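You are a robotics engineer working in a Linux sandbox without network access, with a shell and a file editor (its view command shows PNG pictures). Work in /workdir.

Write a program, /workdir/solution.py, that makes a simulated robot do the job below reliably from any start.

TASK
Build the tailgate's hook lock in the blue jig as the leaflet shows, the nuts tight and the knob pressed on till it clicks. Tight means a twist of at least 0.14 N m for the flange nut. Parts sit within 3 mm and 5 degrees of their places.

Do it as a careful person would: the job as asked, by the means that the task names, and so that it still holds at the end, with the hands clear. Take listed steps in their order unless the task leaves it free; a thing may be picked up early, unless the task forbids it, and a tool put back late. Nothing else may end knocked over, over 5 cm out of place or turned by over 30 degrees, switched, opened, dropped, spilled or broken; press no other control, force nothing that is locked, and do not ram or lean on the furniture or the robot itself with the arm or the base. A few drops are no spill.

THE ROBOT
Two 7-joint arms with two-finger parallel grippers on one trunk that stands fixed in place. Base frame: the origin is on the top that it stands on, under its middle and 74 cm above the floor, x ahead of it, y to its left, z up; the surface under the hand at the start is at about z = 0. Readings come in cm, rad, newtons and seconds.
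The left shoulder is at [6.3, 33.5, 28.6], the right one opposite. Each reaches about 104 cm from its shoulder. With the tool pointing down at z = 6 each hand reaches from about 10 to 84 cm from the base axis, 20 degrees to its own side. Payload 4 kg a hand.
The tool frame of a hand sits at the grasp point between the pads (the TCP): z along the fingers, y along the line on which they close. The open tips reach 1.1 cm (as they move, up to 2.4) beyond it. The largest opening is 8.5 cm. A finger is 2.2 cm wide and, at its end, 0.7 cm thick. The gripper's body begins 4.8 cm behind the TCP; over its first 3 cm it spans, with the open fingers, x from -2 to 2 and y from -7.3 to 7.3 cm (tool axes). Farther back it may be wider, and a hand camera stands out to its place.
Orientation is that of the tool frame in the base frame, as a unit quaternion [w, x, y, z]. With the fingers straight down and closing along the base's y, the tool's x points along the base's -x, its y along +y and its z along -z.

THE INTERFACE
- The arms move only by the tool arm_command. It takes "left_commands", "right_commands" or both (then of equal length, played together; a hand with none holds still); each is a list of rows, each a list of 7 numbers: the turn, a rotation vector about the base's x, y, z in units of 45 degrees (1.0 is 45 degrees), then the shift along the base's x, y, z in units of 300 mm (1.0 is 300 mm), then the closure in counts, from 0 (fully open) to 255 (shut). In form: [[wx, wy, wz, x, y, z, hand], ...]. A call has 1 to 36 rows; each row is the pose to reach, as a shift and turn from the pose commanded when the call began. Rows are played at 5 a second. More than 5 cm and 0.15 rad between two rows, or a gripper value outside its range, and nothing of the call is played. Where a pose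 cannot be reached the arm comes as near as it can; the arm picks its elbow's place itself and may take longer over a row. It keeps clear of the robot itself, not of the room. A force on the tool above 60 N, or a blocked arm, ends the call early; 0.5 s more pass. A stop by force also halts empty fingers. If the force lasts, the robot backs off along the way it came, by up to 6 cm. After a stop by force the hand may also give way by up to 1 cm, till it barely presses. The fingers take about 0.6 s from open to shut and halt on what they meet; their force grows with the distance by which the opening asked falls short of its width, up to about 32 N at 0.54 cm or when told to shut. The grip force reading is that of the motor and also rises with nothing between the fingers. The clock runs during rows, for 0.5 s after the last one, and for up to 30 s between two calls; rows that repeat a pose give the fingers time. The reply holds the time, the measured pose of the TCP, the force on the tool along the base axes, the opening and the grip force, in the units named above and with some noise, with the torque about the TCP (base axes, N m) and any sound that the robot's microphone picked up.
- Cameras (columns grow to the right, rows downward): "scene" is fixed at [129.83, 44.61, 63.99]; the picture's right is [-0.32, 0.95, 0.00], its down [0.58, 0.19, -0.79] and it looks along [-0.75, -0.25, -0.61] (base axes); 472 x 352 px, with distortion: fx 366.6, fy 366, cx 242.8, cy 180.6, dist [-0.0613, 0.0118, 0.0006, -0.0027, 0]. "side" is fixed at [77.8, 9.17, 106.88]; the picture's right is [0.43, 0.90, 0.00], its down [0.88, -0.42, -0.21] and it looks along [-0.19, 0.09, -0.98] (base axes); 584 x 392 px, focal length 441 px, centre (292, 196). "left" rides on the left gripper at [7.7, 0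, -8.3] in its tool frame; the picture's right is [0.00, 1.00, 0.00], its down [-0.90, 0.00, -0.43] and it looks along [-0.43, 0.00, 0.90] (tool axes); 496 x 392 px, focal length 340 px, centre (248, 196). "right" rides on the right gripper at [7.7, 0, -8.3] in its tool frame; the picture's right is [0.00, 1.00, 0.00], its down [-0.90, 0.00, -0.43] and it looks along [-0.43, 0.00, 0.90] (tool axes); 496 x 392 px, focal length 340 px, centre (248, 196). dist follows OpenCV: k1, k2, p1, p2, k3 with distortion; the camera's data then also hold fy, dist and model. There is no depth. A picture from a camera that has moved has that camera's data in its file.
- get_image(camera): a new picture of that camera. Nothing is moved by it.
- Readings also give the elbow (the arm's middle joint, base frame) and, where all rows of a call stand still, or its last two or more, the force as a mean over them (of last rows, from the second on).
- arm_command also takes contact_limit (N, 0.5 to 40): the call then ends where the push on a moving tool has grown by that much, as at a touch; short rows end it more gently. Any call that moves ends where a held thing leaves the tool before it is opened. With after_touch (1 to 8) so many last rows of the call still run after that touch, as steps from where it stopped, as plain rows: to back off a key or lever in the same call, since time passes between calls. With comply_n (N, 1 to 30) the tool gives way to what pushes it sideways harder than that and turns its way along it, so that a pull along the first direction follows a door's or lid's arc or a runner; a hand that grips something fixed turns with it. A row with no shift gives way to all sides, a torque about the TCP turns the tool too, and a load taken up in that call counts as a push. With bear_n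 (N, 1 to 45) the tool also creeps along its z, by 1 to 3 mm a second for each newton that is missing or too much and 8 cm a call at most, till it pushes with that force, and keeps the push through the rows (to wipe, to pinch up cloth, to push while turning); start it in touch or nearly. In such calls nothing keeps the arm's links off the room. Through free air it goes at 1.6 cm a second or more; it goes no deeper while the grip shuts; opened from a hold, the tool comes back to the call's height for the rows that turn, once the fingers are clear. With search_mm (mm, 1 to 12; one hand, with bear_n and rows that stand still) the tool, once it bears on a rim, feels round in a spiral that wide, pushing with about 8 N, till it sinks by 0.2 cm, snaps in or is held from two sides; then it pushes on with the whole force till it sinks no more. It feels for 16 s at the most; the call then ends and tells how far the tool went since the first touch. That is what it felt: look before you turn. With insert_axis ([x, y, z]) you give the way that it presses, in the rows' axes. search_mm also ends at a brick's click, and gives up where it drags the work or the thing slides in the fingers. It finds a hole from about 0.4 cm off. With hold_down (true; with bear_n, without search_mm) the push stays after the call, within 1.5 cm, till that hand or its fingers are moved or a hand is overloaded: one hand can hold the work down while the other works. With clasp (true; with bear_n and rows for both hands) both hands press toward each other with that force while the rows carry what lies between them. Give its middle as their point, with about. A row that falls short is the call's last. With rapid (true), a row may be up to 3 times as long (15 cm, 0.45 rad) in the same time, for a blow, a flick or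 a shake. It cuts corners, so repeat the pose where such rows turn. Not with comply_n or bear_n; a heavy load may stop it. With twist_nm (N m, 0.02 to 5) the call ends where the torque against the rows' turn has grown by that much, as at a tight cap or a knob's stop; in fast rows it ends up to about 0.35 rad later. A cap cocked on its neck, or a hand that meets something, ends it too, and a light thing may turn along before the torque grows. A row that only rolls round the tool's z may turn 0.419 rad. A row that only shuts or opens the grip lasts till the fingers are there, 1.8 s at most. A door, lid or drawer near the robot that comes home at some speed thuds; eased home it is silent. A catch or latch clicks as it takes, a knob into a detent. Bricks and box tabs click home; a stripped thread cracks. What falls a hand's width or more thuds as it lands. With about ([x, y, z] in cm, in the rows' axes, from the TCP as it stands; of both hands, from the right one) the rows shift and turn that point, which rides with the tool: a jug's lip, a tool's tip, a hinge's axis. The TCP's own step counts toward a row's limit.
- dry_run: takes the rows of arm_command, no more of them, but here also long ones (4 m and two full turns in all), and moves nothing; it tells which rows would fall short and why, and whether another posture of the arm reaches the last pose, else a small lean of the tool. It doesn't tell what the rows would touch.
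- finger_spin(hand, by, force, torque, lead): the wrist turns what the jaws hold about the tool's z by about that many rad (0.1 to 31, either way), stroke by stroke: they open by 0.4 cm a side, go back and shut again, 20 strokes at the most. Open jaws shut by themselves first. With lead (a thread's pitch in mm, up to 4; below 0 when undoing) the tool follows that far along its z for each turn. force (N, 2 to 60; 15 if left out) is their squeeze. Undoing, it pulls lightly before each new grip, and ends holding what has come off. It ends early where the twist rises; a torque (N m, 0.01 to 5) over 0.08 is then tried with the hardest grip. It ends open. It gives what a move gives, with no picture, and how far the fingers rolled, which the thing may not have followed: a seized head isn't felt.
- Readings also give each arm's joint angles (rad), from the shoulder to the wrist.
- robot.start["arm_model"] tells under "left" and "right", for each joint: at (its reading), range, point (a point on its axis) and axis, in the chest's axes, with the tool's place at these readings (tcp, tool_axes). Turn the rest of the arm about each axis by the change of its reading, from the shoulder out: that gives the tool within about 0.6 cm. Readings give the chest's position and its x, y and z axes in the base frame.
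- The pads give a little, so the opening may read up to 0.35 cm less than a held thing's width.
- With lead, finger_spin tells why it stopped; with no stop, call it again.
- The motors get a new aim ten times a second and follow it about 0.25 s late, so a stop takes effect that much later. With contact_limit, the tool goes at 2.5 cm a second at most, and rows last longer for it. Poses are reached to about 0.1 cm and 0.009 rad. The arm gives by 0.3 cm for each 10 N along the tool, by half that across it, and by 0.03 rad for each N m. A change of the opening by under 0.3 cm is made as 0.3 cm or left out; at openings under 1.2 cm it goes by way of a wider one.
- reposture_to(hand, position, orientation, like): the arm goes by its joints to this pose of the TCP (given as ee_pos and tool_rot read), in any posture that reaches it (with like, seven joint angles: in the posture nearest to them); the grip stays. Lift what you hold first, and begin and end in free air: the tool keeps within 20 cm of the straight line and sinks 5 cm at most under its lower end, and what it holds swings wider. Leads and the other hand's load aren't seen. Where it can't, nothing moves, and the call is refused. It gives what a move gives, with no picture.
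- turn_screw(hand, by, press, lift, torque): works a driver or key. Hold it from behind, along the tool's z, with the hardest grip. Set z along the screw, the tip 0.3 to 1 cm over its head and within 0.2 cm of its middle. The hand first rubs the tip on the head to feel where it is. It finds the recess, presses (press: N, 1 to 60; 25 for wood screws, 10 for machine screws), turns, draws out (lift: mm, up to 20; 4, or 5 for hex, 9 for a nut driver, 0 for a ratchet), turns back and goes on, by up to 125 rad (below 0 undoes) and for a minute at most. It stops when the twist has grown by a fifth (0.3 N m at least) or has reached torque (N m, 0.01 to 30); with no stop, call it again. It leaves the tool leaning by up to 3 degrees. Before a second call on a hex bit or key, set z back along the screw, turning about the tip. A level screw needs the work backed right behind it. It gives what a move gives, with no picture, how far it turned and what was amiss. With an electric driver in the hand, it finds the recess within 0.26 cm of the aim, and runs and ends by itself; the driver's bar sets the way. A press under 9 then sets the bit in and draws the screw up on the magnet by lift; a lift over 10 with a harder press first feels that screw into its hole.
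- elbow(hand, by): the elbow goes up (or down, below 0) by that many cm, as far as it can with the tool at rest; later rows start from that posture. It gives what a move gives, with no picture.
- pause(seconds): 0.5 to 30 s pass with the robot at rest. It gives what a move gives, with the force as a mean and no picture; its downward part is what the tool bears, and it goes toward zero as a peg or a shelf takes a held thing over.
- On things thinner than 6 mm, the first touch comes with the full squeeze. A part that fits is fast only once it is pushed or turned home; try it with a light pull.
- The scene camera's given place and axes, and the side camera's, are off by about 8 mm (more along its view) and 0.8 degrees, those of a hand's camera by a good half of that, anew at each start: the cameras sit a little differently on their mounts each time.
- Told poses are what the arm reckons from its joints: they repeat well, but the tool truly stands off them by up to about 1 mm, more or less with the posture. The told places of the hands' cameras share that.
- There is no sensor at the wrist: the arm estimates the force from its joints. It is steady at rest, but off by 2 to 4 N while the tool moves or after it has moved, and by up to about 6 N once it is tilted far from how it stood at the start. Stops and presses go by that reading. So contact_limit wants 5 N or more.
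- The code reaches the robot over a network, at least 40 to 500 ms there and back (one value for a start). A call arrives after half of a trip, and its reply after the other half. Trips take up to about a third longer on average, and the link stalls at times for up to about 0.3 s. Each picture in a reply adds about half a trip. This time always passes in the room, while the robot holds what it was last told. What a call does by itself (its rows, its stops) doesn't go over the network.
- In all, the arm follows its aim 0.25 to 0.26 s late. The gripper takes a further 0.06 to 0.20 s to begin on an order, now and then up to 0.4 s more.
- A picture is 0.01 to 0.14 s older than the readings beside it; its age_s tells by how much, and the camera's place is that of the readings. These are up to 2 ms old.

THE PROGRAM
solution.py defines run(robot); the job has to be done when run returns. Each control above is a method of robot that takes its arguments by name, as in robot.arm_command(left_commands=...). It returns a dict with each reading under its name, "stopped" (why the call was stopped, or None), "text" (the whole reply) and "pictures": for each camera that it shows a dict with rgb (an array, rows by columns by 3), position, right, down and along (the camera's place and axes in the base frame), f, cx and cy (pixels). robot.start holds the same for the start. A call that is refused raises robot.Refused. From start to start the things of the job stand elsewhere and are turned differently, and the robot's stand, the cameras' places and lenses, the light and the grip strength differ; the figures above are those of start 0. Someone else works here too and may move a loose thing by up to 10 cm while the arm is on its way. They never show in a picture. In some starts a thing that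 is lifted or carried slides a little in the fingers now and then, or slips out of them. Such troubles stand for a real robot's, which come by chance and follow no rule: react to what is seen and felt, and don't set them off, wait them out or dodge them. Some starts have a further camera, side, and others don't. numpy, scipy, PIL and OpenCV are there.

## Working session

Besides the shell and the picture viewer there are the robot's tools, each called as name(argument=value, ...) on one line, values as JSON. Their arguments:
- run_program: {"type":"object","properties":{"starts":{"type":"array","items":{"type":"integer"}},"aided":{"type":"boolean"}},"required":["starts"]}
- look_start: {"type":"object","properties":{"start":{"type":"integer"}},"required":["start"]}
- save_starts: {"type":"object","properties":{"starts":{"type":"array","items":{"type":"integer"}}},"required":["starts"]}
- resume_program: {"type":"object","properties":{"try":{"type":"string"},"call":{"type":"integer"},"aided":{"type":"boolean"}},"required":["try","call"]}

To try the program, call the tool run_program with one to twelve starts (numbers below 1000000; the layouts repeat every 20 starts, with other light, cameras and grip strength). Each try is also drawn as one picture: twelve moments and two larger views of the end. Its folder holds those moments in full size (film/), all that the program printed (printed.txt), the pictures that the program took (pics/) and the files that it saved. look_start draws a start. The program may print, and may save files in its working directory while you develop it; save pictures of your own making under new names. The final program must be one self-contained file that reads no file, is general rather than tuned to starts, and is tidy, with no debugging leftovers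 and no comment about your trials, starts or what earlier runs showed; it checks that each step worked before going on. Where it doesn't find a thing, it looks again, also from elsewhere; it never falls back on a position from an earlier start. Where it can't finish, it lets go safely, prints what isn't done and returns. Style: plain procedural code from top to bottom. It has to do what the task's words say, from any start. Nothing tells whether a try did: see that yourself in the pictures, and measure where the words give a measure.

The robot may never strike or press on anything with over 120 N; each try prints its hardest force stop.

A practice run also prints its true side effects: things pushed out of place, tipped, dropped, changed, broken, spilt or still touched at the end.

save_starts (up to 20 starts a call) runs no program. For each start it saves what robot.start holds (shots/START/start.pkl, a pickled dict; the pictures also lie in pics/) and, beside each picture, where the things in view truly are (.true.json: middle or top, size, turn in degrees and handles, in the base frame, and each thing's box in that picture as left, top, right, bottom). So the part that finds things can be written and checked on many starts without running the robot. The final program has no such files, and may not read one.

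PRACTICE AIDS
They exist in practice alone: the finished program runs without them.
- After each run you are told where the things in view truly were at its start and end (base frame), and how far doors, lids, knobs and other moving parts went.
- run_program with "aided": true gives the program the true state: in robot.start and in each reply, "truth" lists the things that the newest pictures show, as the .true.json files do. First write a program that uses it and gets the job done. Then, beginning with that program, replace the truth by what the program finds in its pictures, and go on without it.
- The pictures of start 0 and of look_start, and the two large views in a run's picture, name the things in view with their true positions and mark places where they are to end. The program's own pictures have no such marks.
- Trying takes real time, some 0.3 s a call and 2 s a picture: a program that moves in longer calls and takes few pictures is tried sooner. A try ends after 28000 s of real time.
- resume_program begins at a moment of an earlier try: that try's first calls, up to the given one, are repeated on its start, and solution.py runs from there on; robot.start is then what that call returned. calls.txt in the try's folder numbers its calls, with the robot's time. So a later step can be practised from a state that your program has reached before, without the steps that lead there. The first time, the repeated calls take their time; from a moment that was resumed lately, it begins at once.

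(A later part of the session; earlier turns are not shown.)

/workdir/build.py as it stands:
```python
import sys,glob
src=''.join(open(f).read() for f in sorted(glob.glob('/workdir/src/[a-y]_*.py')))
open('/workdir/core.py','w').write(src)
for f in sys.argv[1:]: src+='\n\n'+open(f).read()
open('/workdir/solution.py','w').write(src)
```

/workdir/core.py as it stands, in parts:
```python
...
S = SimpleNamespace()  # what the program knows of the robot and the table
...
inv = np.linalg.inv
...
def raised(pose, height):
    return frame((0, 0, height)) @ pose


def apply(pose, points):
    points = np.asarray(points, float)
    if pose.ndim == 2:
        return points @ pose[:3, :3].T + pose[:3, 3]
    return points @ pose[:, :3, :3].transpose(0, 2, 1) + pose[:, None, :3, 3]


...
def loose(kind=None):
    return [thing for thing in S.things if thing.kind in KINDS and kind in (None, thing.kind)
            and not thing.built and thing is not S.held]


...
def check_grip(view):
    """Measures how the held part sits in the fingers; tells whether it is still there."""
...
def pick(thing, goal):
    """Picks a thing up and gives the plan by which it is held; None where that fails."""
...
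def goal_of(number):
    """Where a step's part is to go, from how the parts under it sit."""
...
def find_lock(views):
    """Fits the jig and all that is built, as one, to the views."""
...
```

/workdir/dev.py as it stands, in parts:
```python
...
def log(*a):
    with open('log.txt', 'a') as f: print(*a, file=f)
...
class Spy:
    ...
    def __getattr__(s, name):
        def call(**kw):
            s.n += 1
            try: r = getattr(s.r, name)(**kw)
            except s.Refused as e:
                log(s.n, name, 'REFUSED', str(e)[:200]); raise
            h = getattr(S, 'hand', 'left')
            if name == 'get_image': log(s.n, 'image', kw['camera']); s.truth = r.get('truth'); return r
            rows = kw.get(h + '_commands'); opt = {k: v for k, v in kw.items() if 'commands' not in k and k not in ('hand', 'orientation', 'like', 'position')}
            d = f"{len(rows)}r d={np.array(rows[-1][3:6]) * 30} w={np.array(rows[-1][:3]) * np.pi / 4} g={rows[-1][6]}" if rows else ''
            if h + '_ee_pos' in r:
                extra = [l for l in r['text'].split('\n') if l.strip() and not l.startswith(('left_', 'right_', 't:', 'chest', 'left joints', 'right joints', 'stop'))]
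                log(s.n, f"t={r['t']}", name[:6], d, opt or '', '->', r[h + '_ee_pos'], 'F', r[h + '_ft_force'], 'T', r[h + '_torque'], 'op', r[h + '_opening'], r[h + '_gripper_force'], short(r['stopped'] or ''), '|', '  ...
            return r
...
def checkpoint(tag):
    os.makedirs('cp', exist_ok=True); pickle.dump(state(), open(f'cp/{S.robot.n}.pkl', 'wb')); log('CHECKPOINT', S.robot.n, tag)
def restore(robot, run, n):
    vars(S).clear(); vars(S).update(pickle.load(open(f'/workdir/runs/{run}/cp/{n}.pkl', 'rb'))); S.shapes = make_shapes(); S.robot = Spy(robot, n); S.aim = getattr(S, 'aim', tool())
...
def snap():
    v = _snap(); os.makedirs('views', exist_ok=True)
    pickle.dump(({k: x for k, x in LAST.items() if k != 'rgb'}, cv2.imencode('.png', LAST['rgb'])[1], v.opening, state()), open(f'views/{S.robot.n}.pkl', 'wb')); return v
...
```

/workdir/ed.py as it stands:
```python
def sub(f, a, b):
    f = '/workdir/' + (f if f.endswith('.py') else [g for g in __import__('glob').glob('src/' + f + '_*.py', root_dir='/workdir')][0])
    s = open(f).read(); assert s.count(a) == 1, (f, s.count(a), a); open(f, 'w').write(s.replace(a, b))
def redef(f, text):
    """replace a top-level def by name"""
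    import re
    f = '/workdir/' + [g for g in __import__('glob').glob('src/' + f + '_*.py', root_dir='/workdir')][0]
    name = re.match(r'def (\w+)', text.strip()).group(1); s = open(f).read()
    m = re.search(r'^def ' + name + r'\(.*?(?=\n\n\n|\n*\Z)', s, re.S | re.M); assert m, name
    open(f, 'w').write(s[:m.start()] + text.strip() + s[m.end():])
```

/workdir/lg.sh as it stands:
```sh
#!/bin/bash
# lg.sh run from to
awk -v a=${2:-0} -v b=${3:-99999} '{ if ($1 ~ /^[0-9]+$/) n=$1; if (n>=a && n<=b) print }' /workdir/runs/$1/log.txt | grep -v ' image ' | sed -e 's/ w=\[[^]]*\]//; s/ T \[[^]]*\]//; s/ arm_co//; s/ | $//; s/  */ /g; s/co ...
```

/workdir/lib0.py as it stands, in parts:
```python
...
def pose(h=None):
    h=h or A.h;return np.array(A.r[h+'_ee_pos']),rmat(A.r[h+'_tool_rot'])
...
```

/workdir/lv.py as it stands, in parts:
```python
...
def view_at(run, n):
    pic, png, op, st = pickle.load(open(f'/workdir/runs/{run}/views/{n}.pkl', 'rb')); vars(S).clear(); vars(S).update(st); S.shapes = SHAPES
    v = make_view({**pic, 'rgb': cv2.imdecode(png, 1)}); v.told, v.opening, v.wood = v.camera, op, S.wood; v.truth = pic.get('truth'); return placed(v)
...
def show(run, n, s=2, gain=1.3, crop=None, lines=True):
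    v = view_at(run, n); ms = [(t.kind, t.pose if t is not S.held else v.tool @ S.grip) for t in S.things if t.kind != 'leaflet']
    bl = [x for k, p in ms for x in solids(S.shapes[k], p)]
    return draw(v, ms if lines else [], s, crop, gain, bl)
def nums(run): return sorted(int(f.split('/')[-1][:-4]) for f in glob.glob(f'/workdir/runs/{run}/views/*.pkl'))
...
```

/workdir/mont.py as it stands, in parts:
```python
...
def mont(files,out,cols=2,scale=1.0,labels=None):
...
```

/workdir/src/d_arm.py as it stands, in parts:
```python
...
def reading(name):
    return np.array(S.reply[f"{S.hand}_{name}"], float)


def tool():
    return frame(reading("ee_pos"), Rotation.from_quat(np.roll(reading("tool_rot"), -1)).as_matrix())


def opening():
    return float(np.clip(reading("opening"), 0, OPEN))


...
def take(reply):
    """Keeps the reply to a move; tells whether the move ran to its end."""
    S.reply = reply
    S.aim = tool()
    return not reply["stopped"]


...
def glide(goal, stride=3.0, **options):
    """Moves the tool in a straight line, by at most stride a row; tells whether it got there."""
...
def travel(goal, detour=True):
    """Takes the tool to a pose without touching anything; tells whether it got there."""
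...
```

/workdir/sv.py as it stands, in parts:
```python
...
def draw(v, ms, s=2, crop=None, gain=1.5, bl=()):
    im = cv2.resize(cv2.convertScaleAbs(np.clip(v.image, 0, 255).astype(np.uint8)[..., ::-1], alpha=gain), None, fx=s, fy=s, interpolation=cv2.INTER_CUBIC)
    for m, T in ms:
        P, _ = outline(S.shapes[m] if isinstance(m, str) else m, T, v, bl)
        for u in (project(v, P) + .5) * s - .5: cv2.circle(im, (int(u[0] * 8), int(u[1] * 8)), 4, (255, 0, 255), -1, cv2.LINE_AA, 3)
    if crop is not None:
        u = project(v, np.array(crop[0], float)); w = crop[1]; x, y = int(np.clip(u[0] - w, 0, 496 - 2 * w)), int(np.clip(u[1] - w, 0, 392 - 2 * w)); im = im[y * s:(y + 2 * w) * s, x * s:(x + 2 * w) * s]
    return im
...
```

```bash
cd /workdir && ./lg.sh 018_start12 112; ./lg.sh 019_start8 | grep '#\|stop\|bear\|CHECK\|REF' | grep -v 'review.*False' | cut -c1-190
```

```text
112 t=188.6 1r d=[ 0.01 -0.003 0.013] g=254 -> [45.87, -15.57, 10.81] F [-0.1, -0.5, -0.9] op 1.55 36.4 
113 t=196.4 36r d=[ 0.004 -0.012 -5.98 ] g=254 {'cl': 6} -> [45.92, -15.58, 4.84] F [-0.1, -1.0, -1.2] op 1.55 36.4 
114 t=197.3 1r d=[-0.011 -0.009 -0.058] g=254 {'cl': 6} -> [45.93, -15.58, 4.85] F [-0.1, -1.0, -1.3] op 1.55 36.5 
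 # left 0.011 [-0.1 -1. -1.3] None
115 t=198.5 2r d=[0. 0. 0.] g=183 -> [45.93, -15.6, 4.74] F [-1.4, 0.5, -0.2] op 2.48 0.0 
116 t=199.7 3r d=[0.022 0.001 3.665] g=183 -> [45.94, -15.6, 8.46] F [-0.2, 0.6, -0.7] op 2.48 0.0 
 # lock [ 0.033 0.016 0.004 -0. -0. 0. ]
 # settle bush [ 0.081 0.017 -0. -0. 0. 0.001]
 # match 0.98
CHECKPOINT 117 step 3 bush
118 t=202.6 2r d=[0.007 0. 3.006] g=183 -> [45.91, -15.63, 11.47] F [-0.4, -0.8, -1.1] op 2.48 0.0 
119 t=207.9 repost -> [50.16, -26.79, 11.45] F [0.3, 0.7, -1.2] op 2.48 0.0 
120 t=208.8 1r d=[ 0. 0.021 -1.954] g=183 -> [50.12, -26.78, 9.49] F [-0.9, 0.3, 0.8] op 2.48 0.1 
122 t=210.2 3r d=[6.812 1.667 0.002] g=183 -> [56.91, -25.11, 9.5] F [-0.4, -0.6, -1.3] op 2.48 0.0 
 # review washer stand 0.96 [ 52.073 -31.416 0.134] False
 # review washer 0.86 [ 54.845 -30.878 1.352] False
 # review washer 0.925 [ 49.068 -31.41 1.347] False
 # review bush 0.013 [ 53.599 -25.859 0.137] True
CHECKPOINT 123 end
CHECKPOINT 122 step 3 bush
 # review bush 0.982 [13.483 5.296 0.032] True
 # plan bush 1.286 True [13.483 5.296 3.678] -0.0
 # grip bush 0.761 [-0.024 0.001 0.097 -0. -0.011 -0. ] 1.6
 # grip bush 0.907 [ 0.004 -0.007 0. -0. -0.001 -0. ] 1.6
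 # lock [ 0.048 -0.016 0.014 0. 0. 0.001]
 # grip bush 0.933 [-0.001 0.001 -0. -0. -0.001 -0. ] 1.6
 # lock [-0.009 0.003 0.018 0. -0. 0. ]
 # left -0.051 [-0.1 1.1 -0.4] None
 # lock [ 0.01 -0.01 0.007 0. -0. 0.001]
 # settle bush [-0.009 -0. 0. 0. -0. 0.002]
 # match 0.909
CHECKPOINT 143 step 4 washer
 # review washer 0.915 [44.525 31.961 1.265] True
 # plan washer 0.035 True [44.525 31.961 3.643] 0.0
 # grip washer 0.882 [ 0.028 -0.001 0.001 -0. 0. 0. ] 3.0
 # grip washer 0.905 [-0.006 -0.01 0.001 -0. 0.001 0. ] 3.0
 # lock [-0.013 0.025 -0.03 -0. 0. -0.003]
 # grip washer 0.865 [ 0.002 -0.001 0.001 -0. 0.001 -0. ] 3.0
 # lock [-0. 0.001 -0.003 -0. 0. -0.001]
161 t=316.9 36r d=[ 0.015 0.021 -5.746] g=254 {'cl': 6} -> [54.36, 15.72, 7.0] F [0.0, -0.4, -0.5] op 3.0 28.3 stopped in row 24: TOUCH
 # stuck 3.057
162 t=323.8 2r d=[0. 0. 0.] g=254 {'bear_n': 9, 'search_mm': 2, 'insert_axis': [0, 0, -1]} -> [54.24, 15.91, 3.67] F [-0.7, 0.6, 0.1] op 3.0 29.0 stopped in row 2: it sank and bears again, o
 # left -0.272 [-0.7 0.6 0.1] stopped in row 2: it sank and bears again, or is held from two sides; the commanded pose is now the measured one
 # lock [-0.012 0.017 0.058 -0. -0. 0. ]
 # settle washer [-0.065 0.101 0. -0. -0. -0. ]
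 # match 0.882
CHECKPOINT 165 step 5 washer
 # review washer 0.932 [51.002 31.47 1.184] True
 # plan washer 0.035 True [51.002 31.47 3.561] -0.0
 # grip washer 0.862 [-0.069 -0. 0.056 0. -0.054 0. ] 3.0
 # grip washer 0.937 [ 0.002 -0.013 0.001 0. 0.001 -0. ] 3.0
 # lock [ 0.02 0.006 -0.04 -0. -0. 0.004]
 # grip washer 0.913 [ 0.002 -0.002 0.001 0. 0.001 -0. ] 3.0
 # lock [-0.005 -0.003 0.011 -0. -0. 0.001]
 # left -0.027 [-0.8 0.3 -0.1] None
 # lock [-0.006 -0.009 0.044 0. -0. 0. ]
 # settle washer [ 0.064 -0.013 -0. -0. -0. 0. ]
 # match 0.924
CHECKPOINT 185 step 6 lever
 # review lever 0.994 [96.105 22.904 -0.009] True
 # plan lever 4.293 True [92.506 24.381 2.805] 32.0
 # grip lever 0.981 [ 0.077 -0.005 -0.045 0.003 0.006 0.003] 2.01
 # grip lever 0.974 [-0.002 0.001 -0.006 -0.002 -0.005 -0.001] 2.01
 # lock [ 0.057 0.025 -0.046 -0. -0. -0.002]
200 reposture_to REFUSED it found no way there; nothing moved
201 reposture_to REFUSED it found no way there; nothing moved
204 reposture_to REFUSED it found no way there; nothing moved
 # grip lever 0.967 [-0.002 0.003 0.005 0. -0.002 0.001] 2.01
 # lock [ 0.002 -0.01 -0.009 -0. -0. -0.001]
 # left 0.07 [ 1.4 -1.1 -1.5] None
 # lock [-0.039 -0.005 0.015 -0. -0. 0.002]
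 # settle lever [ 0.017 -0.021 0. 0. 0. -0.004]
 # match 0.97
CHECKPOINT 213 step 7 hook
 # review hook 0.867 [74.698 21.203 0.013] True
 # plan hook 4.412 True [76.675 17.799 2.804] 16.0
 # grip hook 0.935 [-0.055 -0.064 0.07 -0.012 -0.005 0.017] 1.94
 # grip hook 0.961 [-0.005 -0.006 -0.009 0.005 -0.005 0.002] 1.94
 # lock [-0.066 -0.013 -0.025 -0. 0. -0.004]
 # grip hook 0.938 [-0.001 0.001 0.02 0.001 0.001 -0. ] 1.94
 # lock [-0.013 -0.005 -0.013 -0. 0. -0.001]
230 t=442.4 36r d=[-0.008 0.01 -5.071] g=254 {'cl': 6} -> [58.02, 14.29, 7.17] F [0.2, 0.5, -3.3] op 1.94 28.8 stopped in row 24: TOUCH
 # stuck 2.689
231 t=461.7 2r d=[0. 0. 0.] g=254 {'bear_n': 9, 'search_mm': 2, 'insert_axis': [0, 0, -1]} -> [57.92, 14.23, 4.52] F [0.5, -1.2, 4.4] op 1.94 28.7 | the left tool went since the first touch:
 # left -0.014 [ 0.5 -1.2 4.4] None
 # lock [-0.002 0.007 -0.032 0. 0. 0.002]
 # settle hook [-0.091 0.002 0. 0. 0. -0.014]
 # match 0.936
CHECKPOINT 234 step 8 link bar
 # review link bar 0.886 [62.273 33.758 0.065] True
 # plan link bar 0.445 True [62.273 33.758 2.648] 0.0
 # grip link bar 0.938 [-0.022 -0.002 0.013 -0.001 -0.001 -0. ] 1.98
 # grip link bar 0.948 [-0.009 0.001 0.01 -0.002 -0.001 -0. ] 1.98
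 # lock [ 0.031 -0.037 -0.009 0. -0. 0.001]
 # grip link bar 0.926 [0.002 0. 0.001 0. 0. 0. ] 1.98
 # lock [ 0.024 0.015 0.064 0. -0. -0.001]
 # left 0.043 [ 0.1 -0.8 -0.3] None
 # lock [0.029 0.004 0.014 0. 0. 0. ]
 # settle link bar [-0.023 -0.006 0. -0. 0. 0.007]
 # match 0.97
CHECKPOINT 254 step 9 link pin
 # review link pin 0.829 [21.998 32.999 2.508] True
 # plan link pin 2.832 True [22.072 32.999 7.009] -16.0
 # grip link pin 0.95 [ 0.023 -0.002 -0.001 0. 0. -0. ] 1.6
 # grip link pin 0.974 [ 0. -0.001 -0.001 0. 0. -0. ] 1.6
 # lock [-0.071 0.002 -0.045 0. 0. -0. ]
 # grip link pin 0.96 [ 0.001 -0.004 -0.001 0. 0. -0. ] 1.6
 # lock [-0.009 0.003 -0.006 0. 0. 0. ]
 # left 0.067 [-1.5 -0.1 0.9] None
 # lock [-0.028 0.008 0.007 0. 0. 0.001]
 # settle link pin [-0.044 0.051 0. -0. -0. -0. ]
 # match 0.899
CHECKPOINT 273 step 10 link pin
 # review link pin 0.844 [27.501 33.019 2.491] True
 # plan link pin 1.429 True [27.641 33.019 6.913] -8.0
 # grip link pin 0.936 [-0.009 -0.013 -0.001 0. 0. -0. ] 1.6
 # grip link pin 0.89 [-0.001 0.004 -0.001 0. 0. -0. ] 1.6
 # lock [ 0.119 -0.014 0.005 -0. 0. -0.001]
 # grip link pin 0.939 [ 0.002 0.003 -0.001 0. 0. -0. ] 1.6
 # lock [ 0.005 0. 0.005 -0. 0. 0. ]
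 # left -0.0 [ 0.4 -1.1 0.5] None
 # lock [ 0.023 0.001 -0.003 -0. 0. -0.001]
 # settle link pin [ 0.074 0.032 0. -0. 0. -0.001]
 # match 0.855
CHECKPOINT 291 step 11 collar
 # review collar 0.916 [37.058 35.902 -0.006] True
 # plan collar 1.774 True [37.058 35.902 3.153] -0.0
 # grip collar 0.877 [ 0.033 0.006 0.001 -0. -0.002 0. ] 2.43
 # grip collar 0.905 [-0.112 -0.003 0.113 0. -0.018 -0. ] 2.43
 # lock [-0.077 0.009 -0.048 -0. 0. -0.001]
 # grip collar 0.9 [ 0.001 0.002 -0. 0. 0. -0. ] 2.43
 # lock [ 0.01 0.001 0.024 -0. 0. 0. ]
307 t=588.4 31r d=[ 0.022 -0.003 -4.657] g=254 {'cl': 6} -> [54.33, 15.74, 7.73] F [0.4, -0.1, 0.9] op 2.43 29.2 stopped in row 23: TOUCH
 # stuck 1.853
308 t=593.8 2r d=[0. 0. 0.] g=254 {'bear_n': 9, 'search_mm': 2, 'insert_axis': [0, 0, -1]} -> [54.07, 15.89, 5.82] F [-0.2, -0.2, 0.3] op 2.43 28.3 stopped in row 2: it sank and bears again,
 # left -0.057 [-0.2 -0.2 0.3] stopped in row 2: it sank and bears again, or is held from two sides; the commanded pose is now the measured one
 # lock [-0.027 0.022 0.033 -0. -0. -0. ]
 # settle collar [-0.219 0.046 0. -0. -0. 0.001]
 # match 0.939
CHECKPOINT 311 step 12 collar
 # review collar 0.0 [37.058 35.904 -0.008] True
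 # review collar 0.983 [18.805 23.519 0.016] True
 # plan collar 3.66 True [19.169 23.231 3.232] -16.0
 # grip collar 0.856 [-0.218 -0.001 0.185 0. -0.02 -0. ] 2.43
 # grip collar 0.889 [-0. 0.001 0.001 -0. -0. 0. ] 2.43
 # lock [ 0.032 -0.009 0.006 -0. -0. 0. ]
 # grip collar 0.852 [-0. 0.001 0. 0. 0. -0. ] 2.43
 # lock [-0.007 -0.014 0.009 -0. -0. 0. ]
331 t=643.1 34r d=[-0.009 0.006 -4.647] g=254 {'cl': 6} -> [45.41, 15.22, 7.88] F [0.1, -0.6, 0.1] op 2.43 28.3 stopped in row 26: TOUCH
 # stuck 1.829
332 t=649.0 2r d=[0. 0. 0.] g=254 {'bear_n': 9, 'search_mm': 2, 'insert_axis': [0, 0, -1]} -> [45.41, 15.46, 5.95] F [-0.1, -0.3, -0.1] op 2.43 28.7 stopped in row 2: it sank and bears again
 # left -0.102 [-0.1 -0.3 -0.1] stopped in row 2: it sank and bears again, or is held from two sides; the commanded pose is now the measured one
 # lock [-0.06 0.022 0.044 -0. 0. -0.001]
 # settle collar [-0.021 0.104 0. -0. -0. -0.002]
 # match 0.919
CHECKPOINT 335 step 13 cover plate
 # review cover plate 0.978 [25.593 12.148 0.028] True
 # plan cover plate 0.766 True [24.092 16.663 3.037] -8.0
 # grip cover plate 0.853 [-0.002 0.001 0.049 -0.002 -0.005 0.003] 0.27
 # grip cover plate 0.833 [ 0.014 -0.003 -0.023 0.009 0.002 -0.002] 0.27
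 # lock [ 0.013 0.003 -0.018 0. 0. 0. ]
 # grip cover plate 0.807 [-0.001 -0.005 -0.009 0.001 0. 0. ] 0.27
 # lock [-0.019 0.004 -0.031 -0. 0. -0. ]
 # left 0.035 [-1.7 1.8 -0.1] None
 # lock [ 0.038 -0.016 0.008 -0. 0. 0.003]
 # settle cover plate [-0.015 -0.054 0.001 -0. 0. -0.001]
 # match 0.932
CHECKPOINT 356 end
```

```bash
cd /workdir && cat > e.py <<'EOF'
exec(open('/workdir/lv.py').read())
out = []; lab = []; seen = set()
for run in ('016_start8', '019_start8'):
    last = None
    for n in nums(run):
        v = view_at(run, n)
        if S.held is not None and S.held.kind not in seen and last is None:
            seen.add(S.held.kind)
            if S.held.kind in ('back plate',): continue
            T = v.tool @ S.grip
            if S.held.kind in ('hook', 'lever', 'cover plate', 'link bar'): out.append(draw(v, [(S.held.kind, T)], 1, None, 1.5)[:, 52:444])
            else: out.append(cv2.resize(draw(v, [(S.held.kind, T)], 3, (apply(T, (0, 0, 1.3)), 72), 1.8), (392, 392), interpolation=cv2.INTER_AREA))
            lab.append(f'{n} {S.held.kind}')
        last = S.held
mont(out, 'v/a.png', 3, 1.5, lab)
EOF
python e.py
```

```text
(no output)
```

View /workdir/v/a.png

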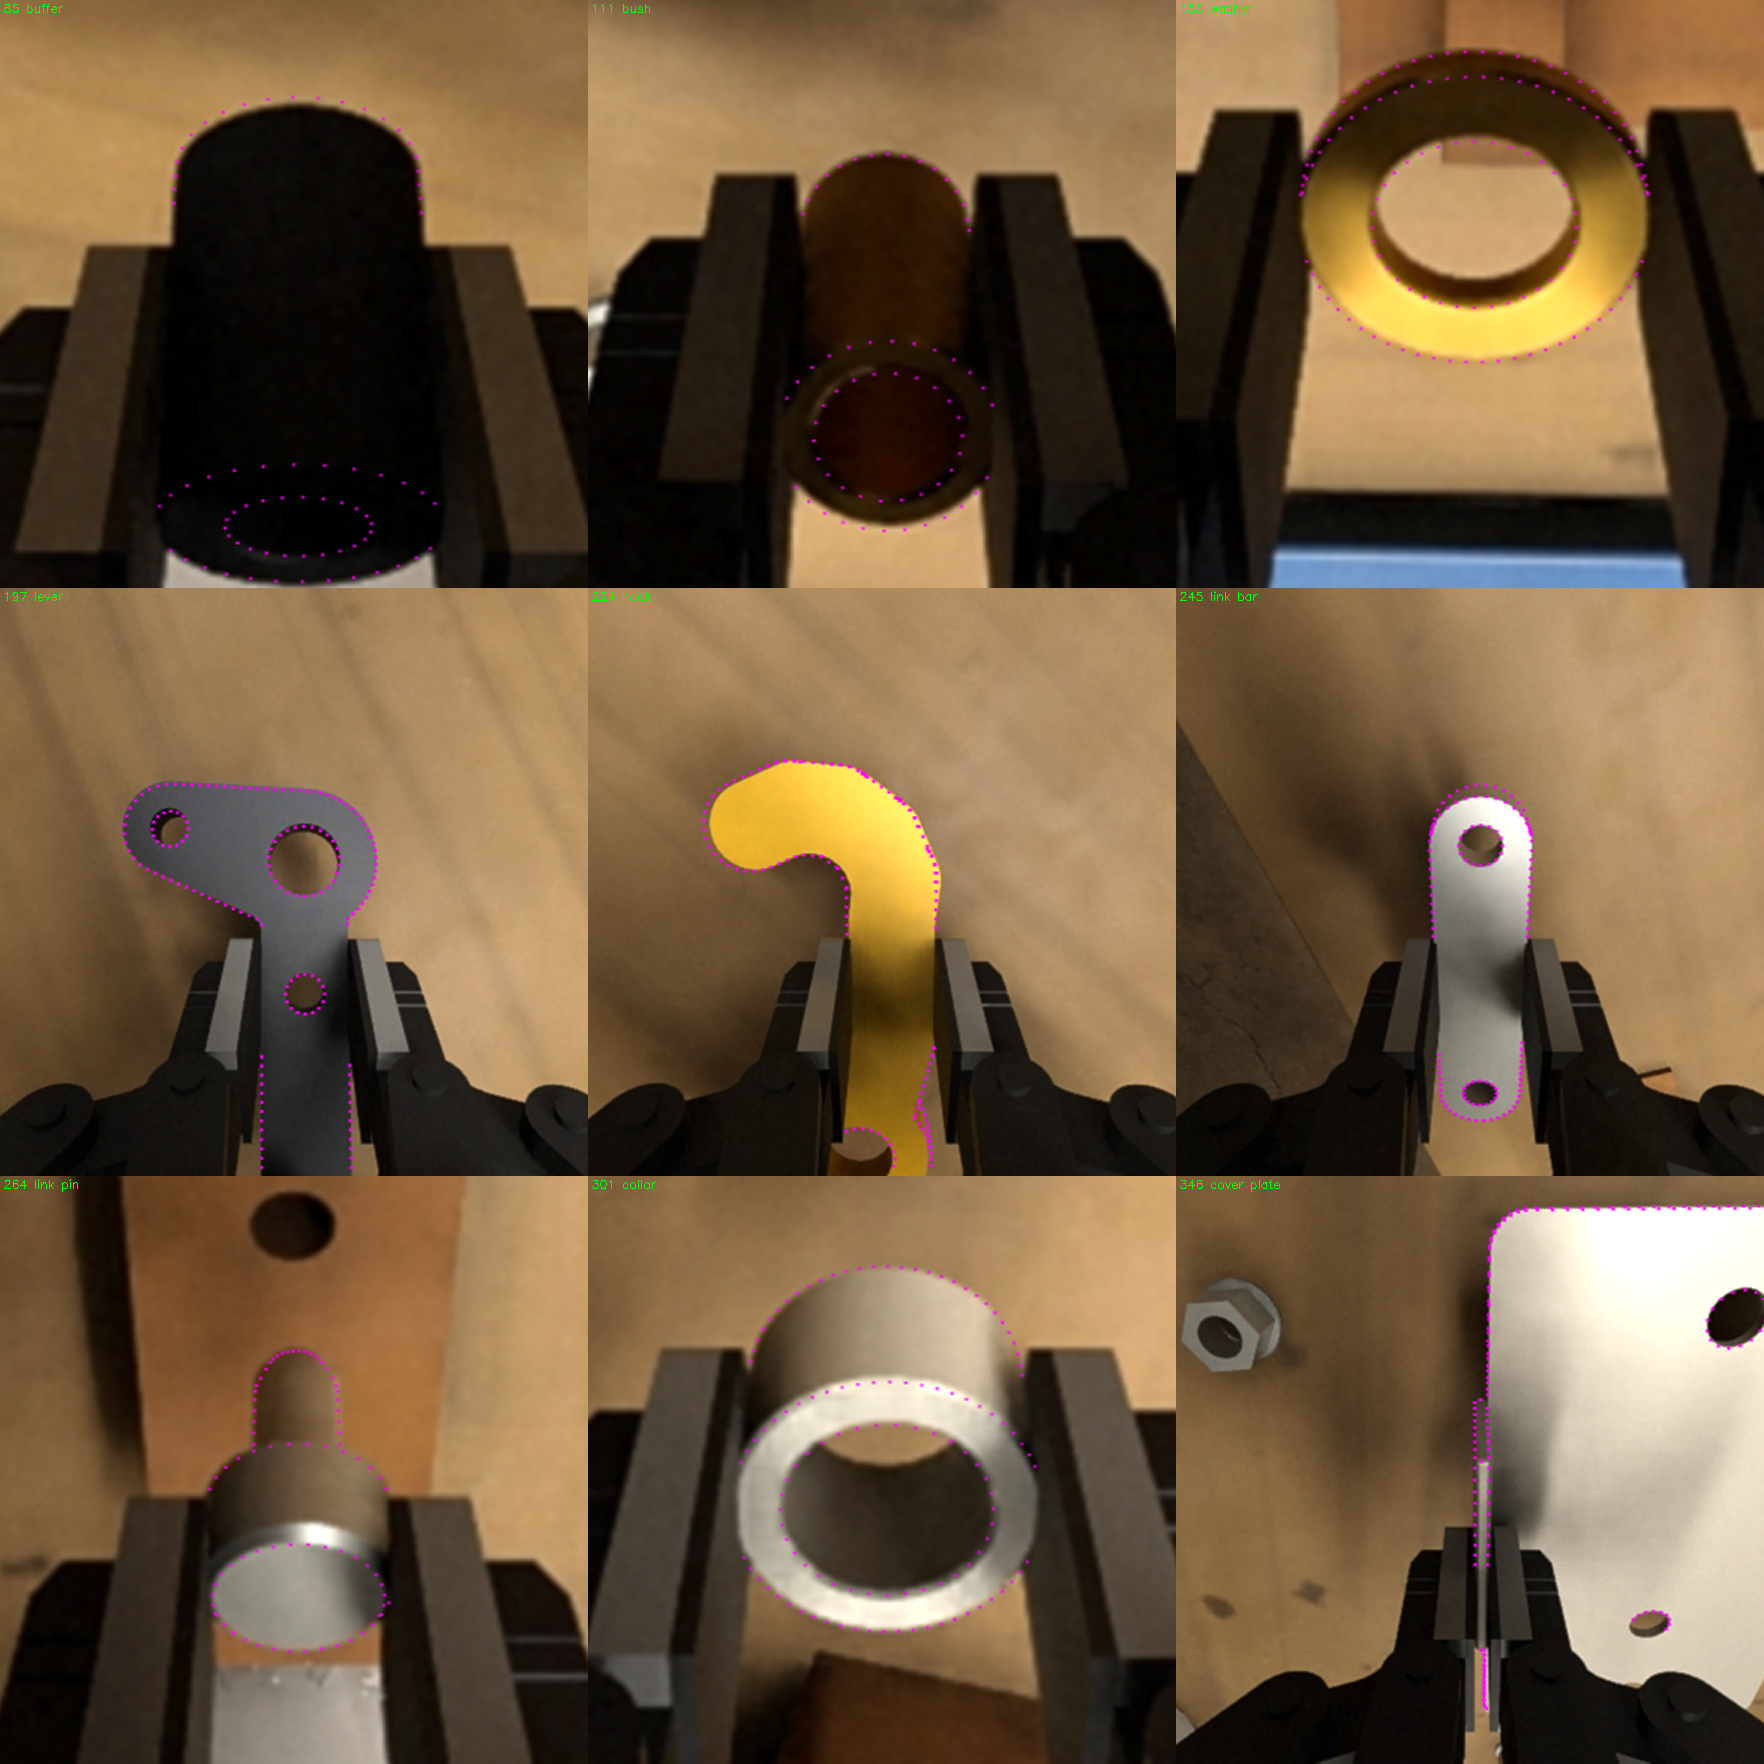

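```bash
cd /workdir && cat > x_exp.py <<'EOF'
def txt(): return [l for l in S.reply['text'].split('\n') if l.strip() and not l.startswith(('left_', 'right_', 't:', 'chest', 'left joints', 'right joints'))]
def run(robot):
    restore(robot, '019_start8', 356)
    print([(t.kind, t.pose[:2, 3].round(1)) for t in loose()])
    th = min(loose('nut'), key=lambda t: abs(t.pose[1, 3])); goal = goal_of(14)
    plan = pick(th, goal); views = []
    for height in (6.5, 2.5):
        travel(raised(goal_of(14) @ plan.spin, height) @ inv(S.grip)); views.append(snap()); check_grip(views[-1]); find_lock(views)
    goal = goal_of(14) @ plan.spin; glide(raised(goal, 2.5) @ inv(S.grip))
    print(glide(raised(goal, 0) @ inv(S.grip), .08, contact_limit=6), (tool() @ S.grip)[2, 3] - goal[2, 3], reading('ft_force')); snap(); checkpoint('on')
    for k in range(4):
        t0 = S.reply['t']; take(S.robot.finger_spin(hand=S.hand, by=20, lead=1.5, torque=.25))
        print(k, S.reply['t'] - t0, (tool() @ S.grip)[2, 3] - goal[2, 3], tool()[:3, 3], reading('joint angles')[6], reading('ft_force'), reading('torque'), opening(), txt())
        v = snap(); print([(t['name'], t.get('centre'), t.get('yaw_deg', t.get('turn'))) for t in S.robot.truth or [] if 'nut' in t['name']])
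EOF
python build.py dev.py x_exp.py
```

```text
(no output)
```

resume_program(try="019_start8", call=356, aided=true)

```text
refused: call: 1 to 353 in that try
```

```bash
cd /workdir && python - <<'EOF'
from ed import *
sub('dev.py', "log(s.n, name, 'REFUSED', str(e)[:200]); raise", "s.n -= 1; log(s.n, name, 'REFUSED', str(e)[:200], np.array(kw.get('position', 0)), np.array(kw.get('like', 0)), S.reply[S.hand + '_joint angles']); raise")
sub('x_exp.py', "356)", "356); S.robot.n = 353")
EOF
python build.py dev.py x_exp.py; ./lg.sh 019_start8 197 208
```

```text
 # grip lever 0.981 [ 0.077 -0.005 -0.045 0.003 0.006 0.003] 2.01
198 t=384.5 repost -> [41.88, 15.68, 14.12] F [1.5, -0.3, -3.6] op 2.01 28.4 
 # grip lever 0.974 [-0.002 0.001 -0.006 -0.002 -0.005 -0.001] 2.01
 # lock [ 0.057 0.025 -0.046 -0. -0. -0.002]
200 reposture_to REFUSED it found no way there; nothing moved
201 reposture_to REFUSED it found no way there; nothing moved
202 t=388.7 repost -> [35.22, 12.41, 10.99] F [1.3, 0.8, -3.6] op 2.01 28.7 
203 t=391.7 repost -> [35.22, 7.35, 11.7] F [0.3, 0.7, -4.2] op 2.01 28.9 
204 reposture_to REFUSED it found no way there; nothing moved
205 t=395.2 repost -> [39.88, 7.11, 13.53] F [0.6, 0.1, -3.6] op 2.01 28.8 
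206 t=398.9 repost -> [41.99, 15.74, 13.04] F [1.8, -0.6, -4.3] op 2.01 28.9 
207 t=399.9 2r d=[-0.013 -0.003 -3.031] g=254 -> [41.98, 15.75, 9.97] F [1.2, 0.1, -3.4] op 2.01 28.6 
 # grip lever 0.967 [-0.002 0.003 0.005 0. -0.002 0.001] 2.01
 # lock [ 0.002 -0.01 -0.009 -0. -0. -0.001]
```

resume_program(try="019_start8", call=353, aided=true)

```text
start 8: the program ran to its end; ended at 748 s after 26 calls; force stops 0; side effects: none; picture: runs/020_start8/film.png
truly, at the start (base frame, cm): back plate middle [81.0, 0.5, 2.8], turned -74.0 degrees; lock hook middle [78.1, 19.4, 0.5], turned 141.0 degrees; lock lever middle [93.3, 25.5, 1.4], turned 158.0 degrees; link bar middle [62.2, 33.8, 0.4], turned 161.0 degrees; pivot bush middle [13.5, 5.3, 1.7], turned -13.0 degrees; thrust washer middle [51.0, 31.5, 1.4], turned 180.0 degrees; spacer collar middle [37.0, 35.9, 0.9], turned 124.0 degrees; pivot bush middle [29.2, 28.2, 1.7], turned -173.0 degrees; thrust washer middle [44.5, 32.0, 1.4], turned -176.0 degrees; spacer collar middle [18.8, 23.5, 0.9], turned 154.0 degrees; rubber buffer middle [11.9, 19.3, 1.7], turned -118.0 degrees; cover plate middle [24.3, 12.5, 1.2], turned -173.0 degrees; safety pin middle [20.1, -7.1, 0.8], turned 36.0 degrees; flange nut middle [6.7, 12.7, 0.7], turned -100.0 degrees; flange nut middle [23.7, 0.0, 0.7], turned 34.0 degrees; flange nut middle [27.2, 23.5, 0.7], turned -169.0 degrees
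truly, at the end (base frame, cm): back plate middle [49.3, 15.9, 3.8], turned -180.0 degrees; lock hook middle [58.1, 16.3, 2.3], turned 178.0 degrees; lock lever middle [42.3, 17.0, 3.1], turned -179.0 degrees; link bar middle [50.3, 20.5, 2.3], turned 161.0 degrees; pivot bush middle [45.9, 15.7, 3.0], turned 19.0 degrees; thrust washer middle [45.9, 15.7, 1.5], turned -131.0 degrees; spacer collar middle [54.3, 15.8, 3.8], turned 4.0 degrees; thrust washer middle [54.3, 15.7, 1.5], turned -58.0 degrees; cover plate middle [48.8, 16.1, 6.0], turned -180.0 degrees; safety pin middle [20.1, -7.1, 0.8], turned 36.0 degrees; flange nut middle [6.7, 12.7, 0.7], turned -100.0 degrees; flange nut middle [52.6, 12.5, 5.8], turned -156.0 degrees; flange nut middle [27.2, 23.5, 0.7], turned -169.0 degrees; lever knob middle [1.9, 18.6, 1.8], turned 87.0 degrees; leaflet middle [50.3, -9.4, 13.3], turned -180.0 degrees
[('pin block', array([21.9, 33. ])), ('washer stand', array([48. , 31.5])), ('knob', array([ 1.8, 18.7])), ('safety pin', array([18.3, -4.8])), ('nut', array([27.2, 23.5])), ('nut', array([23.7,  0.1])), ('nut', array([ 6.6, 12.8])), ('bush', array([13.5,  5.3]))]
False 2.592431874392677 [-1.9  1.   1.6]
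0 19.899999999999977 2.212412129854668 [54.2  15.74  9.63] 0.466 [-0.3  0.2 -0.5] [-0.21 -0.02  0.07] 0.0 ['fingers rolled: 1.745', 'strokes: 2', 'stopped: the grip shut on nothing']
[('flange nut', [6.7, 12.7, 0.7], None), ('flange nut', [52.6, 12.5, 5.8], None), ('flange nut', [27.2, 23.5, 0.7], None)]
1 2.400000000000091 2.212412129854668 [54.2  15.74  9.63] 0.466 [-0.4  0.3 -0.6] [-0.22 -0.03  0.07] 0.0 ['fingers rolled: 0.0', 'strokes: 0', 'stopped: the jaws are shut, and hold nothing']
[('flange nut', [6.7, 12.7, 0.7], None), ('flange nut', [52.6, 12.5, 5.8], None), ('flange nut', [27.2, 23.5, 0.7], None)]
2 2.5 2.212412129854668 [54.2  15.74  9.63] 0.466 [-0.3  0.2 -0.6] [-0.21 -0.02  0.07] 0.0 ['fingers rolled: 0.0', 'strokes: 0', 'stopped: the jaws are shut, and hold nothing']
[('flange nut', [6.7, 12.7, 0.7], None), ('flange nut', [52.6, 12.5, 5.8], None), ('flange nut', [27.2, 23.5, 0.7], None)]
3 2.3999999999999773 2.212412129854668 [54.2  15.74  9.63] 0.466 [-0.4  0.2 -0.6] [-0.21 -0.03  0.07] 0.0 ['fingers rolled: 0.0', 'strokes: 0', 'stopped: the jaws are shut, and hold nothing']
[('flange nut', [6.7, 12.7, 0.7], None), ('flange nut', [52.6, 12.5, 5.8], None), ('flange nut', [27.2, 23.5, 0.7], None)]
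```

```bash
cd /workdir && ./lg.sh 020_start8 360 374; python lv.py 020_start8 -7 && python - <<'EOF'
exec(open('/workdir/lv.py').read())
N = nums('020_start8'); print(N)
mont([show('020_start8', n, 2, lines=False) for n in N[-7:-3]], 'v/a.png', 2, .8)
EOF
```

```text
360 t=701.2 5r d=[ 0.001 0.001 -1.958] g=180 {'cl': 9} -> [23.75, 0.04, 2.68] F [-0.3, -1.3, -0.2] op 2.47 0.0 
361 t=702.7 2r d=[0. 0. 0.] g=254 -> [23.75, 0.03, 2.7] F [-0.4, -1.3, -0.2] op 1.67 28.3 
362 t=704.8 7r d=[-0.001 -0.008 3.987] g=254 -> [23.78, -0.03, 6.7] F [-0.1, 0.2, -1.4] op 1.67 28.9 
 # grip nut 0.927 [ 0.014 -0.014 -0. 0. -0.001 -0. ] 1.67
364 t=706.2 2r d=[ 0.021 -0.042 3. ] g=254 -> [23.78, -0.03, 9.75] F [-0.5, 0.1, -2.2] op 1.67 28.7 
365 t=715.4 repost -> [54.23, 15.81, 13.92] F [-1.0, -1.2, -2.1] op 1.67 28.4 
 # grip nut 0.842 [-0.006 0.002 0. 0. -0. 0. ] 1.67
 # lock [ 0.013 -0.002 -0.051 -0. 0. -0.004]
367 t=717.0 2r d=[ 0.002 -0.081 -3.99 ] g=254 -> [54.25, 15.68, 10.04] F [-0.4, 0.4, 1.3] op 1.67 28.9 
 # grip nut 0.846 [-0.002 -0.002 0. -0. -0. 0. ] 1.67
 # lock [ 0.019 0.008 -0.013 -0. 0. -0.001]
369 t=718.9 1r d=[ 0.011 0.019 -0.045] g=254 -> [54.25, 15.7, 10.02] F [-0.8, 0.8, 1.9] op 1.67 28.8 
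370 t=720.9 32r d=[-0.001 0.01 -2.531] g=254 {'cl': 6} -> [54.25, 15.73, 10.01] F [-1.9, 1.0, 1.6] op 1.67 28.9 stopped in row 7: TOUCH
CHECKPOINT 371 on
372 t=740.8 finger {'by': 20, 'lead': 1.5, 'torque': 0.25} -> [54.2, 15.74, 9.63] F [-0.3, 0.2, -0.5] op 0.0 23.2 the grip shut on nothing | fingers rolled: 1.745 / strokes: 2
374 t=743.2 finger {'by': 20, 'lead': 1.5, 'torque': 0.25} -> [54.2, 15.74, 9.63] F [-0.4, 0.3, -0.6] op 0.0 23.3 the jaws are shut, and hold nothing | fingers rolled: 0.0 / strokes: 0
[356, 358, 363, 366, 368, 371, 373, 375, 377, 379]
```

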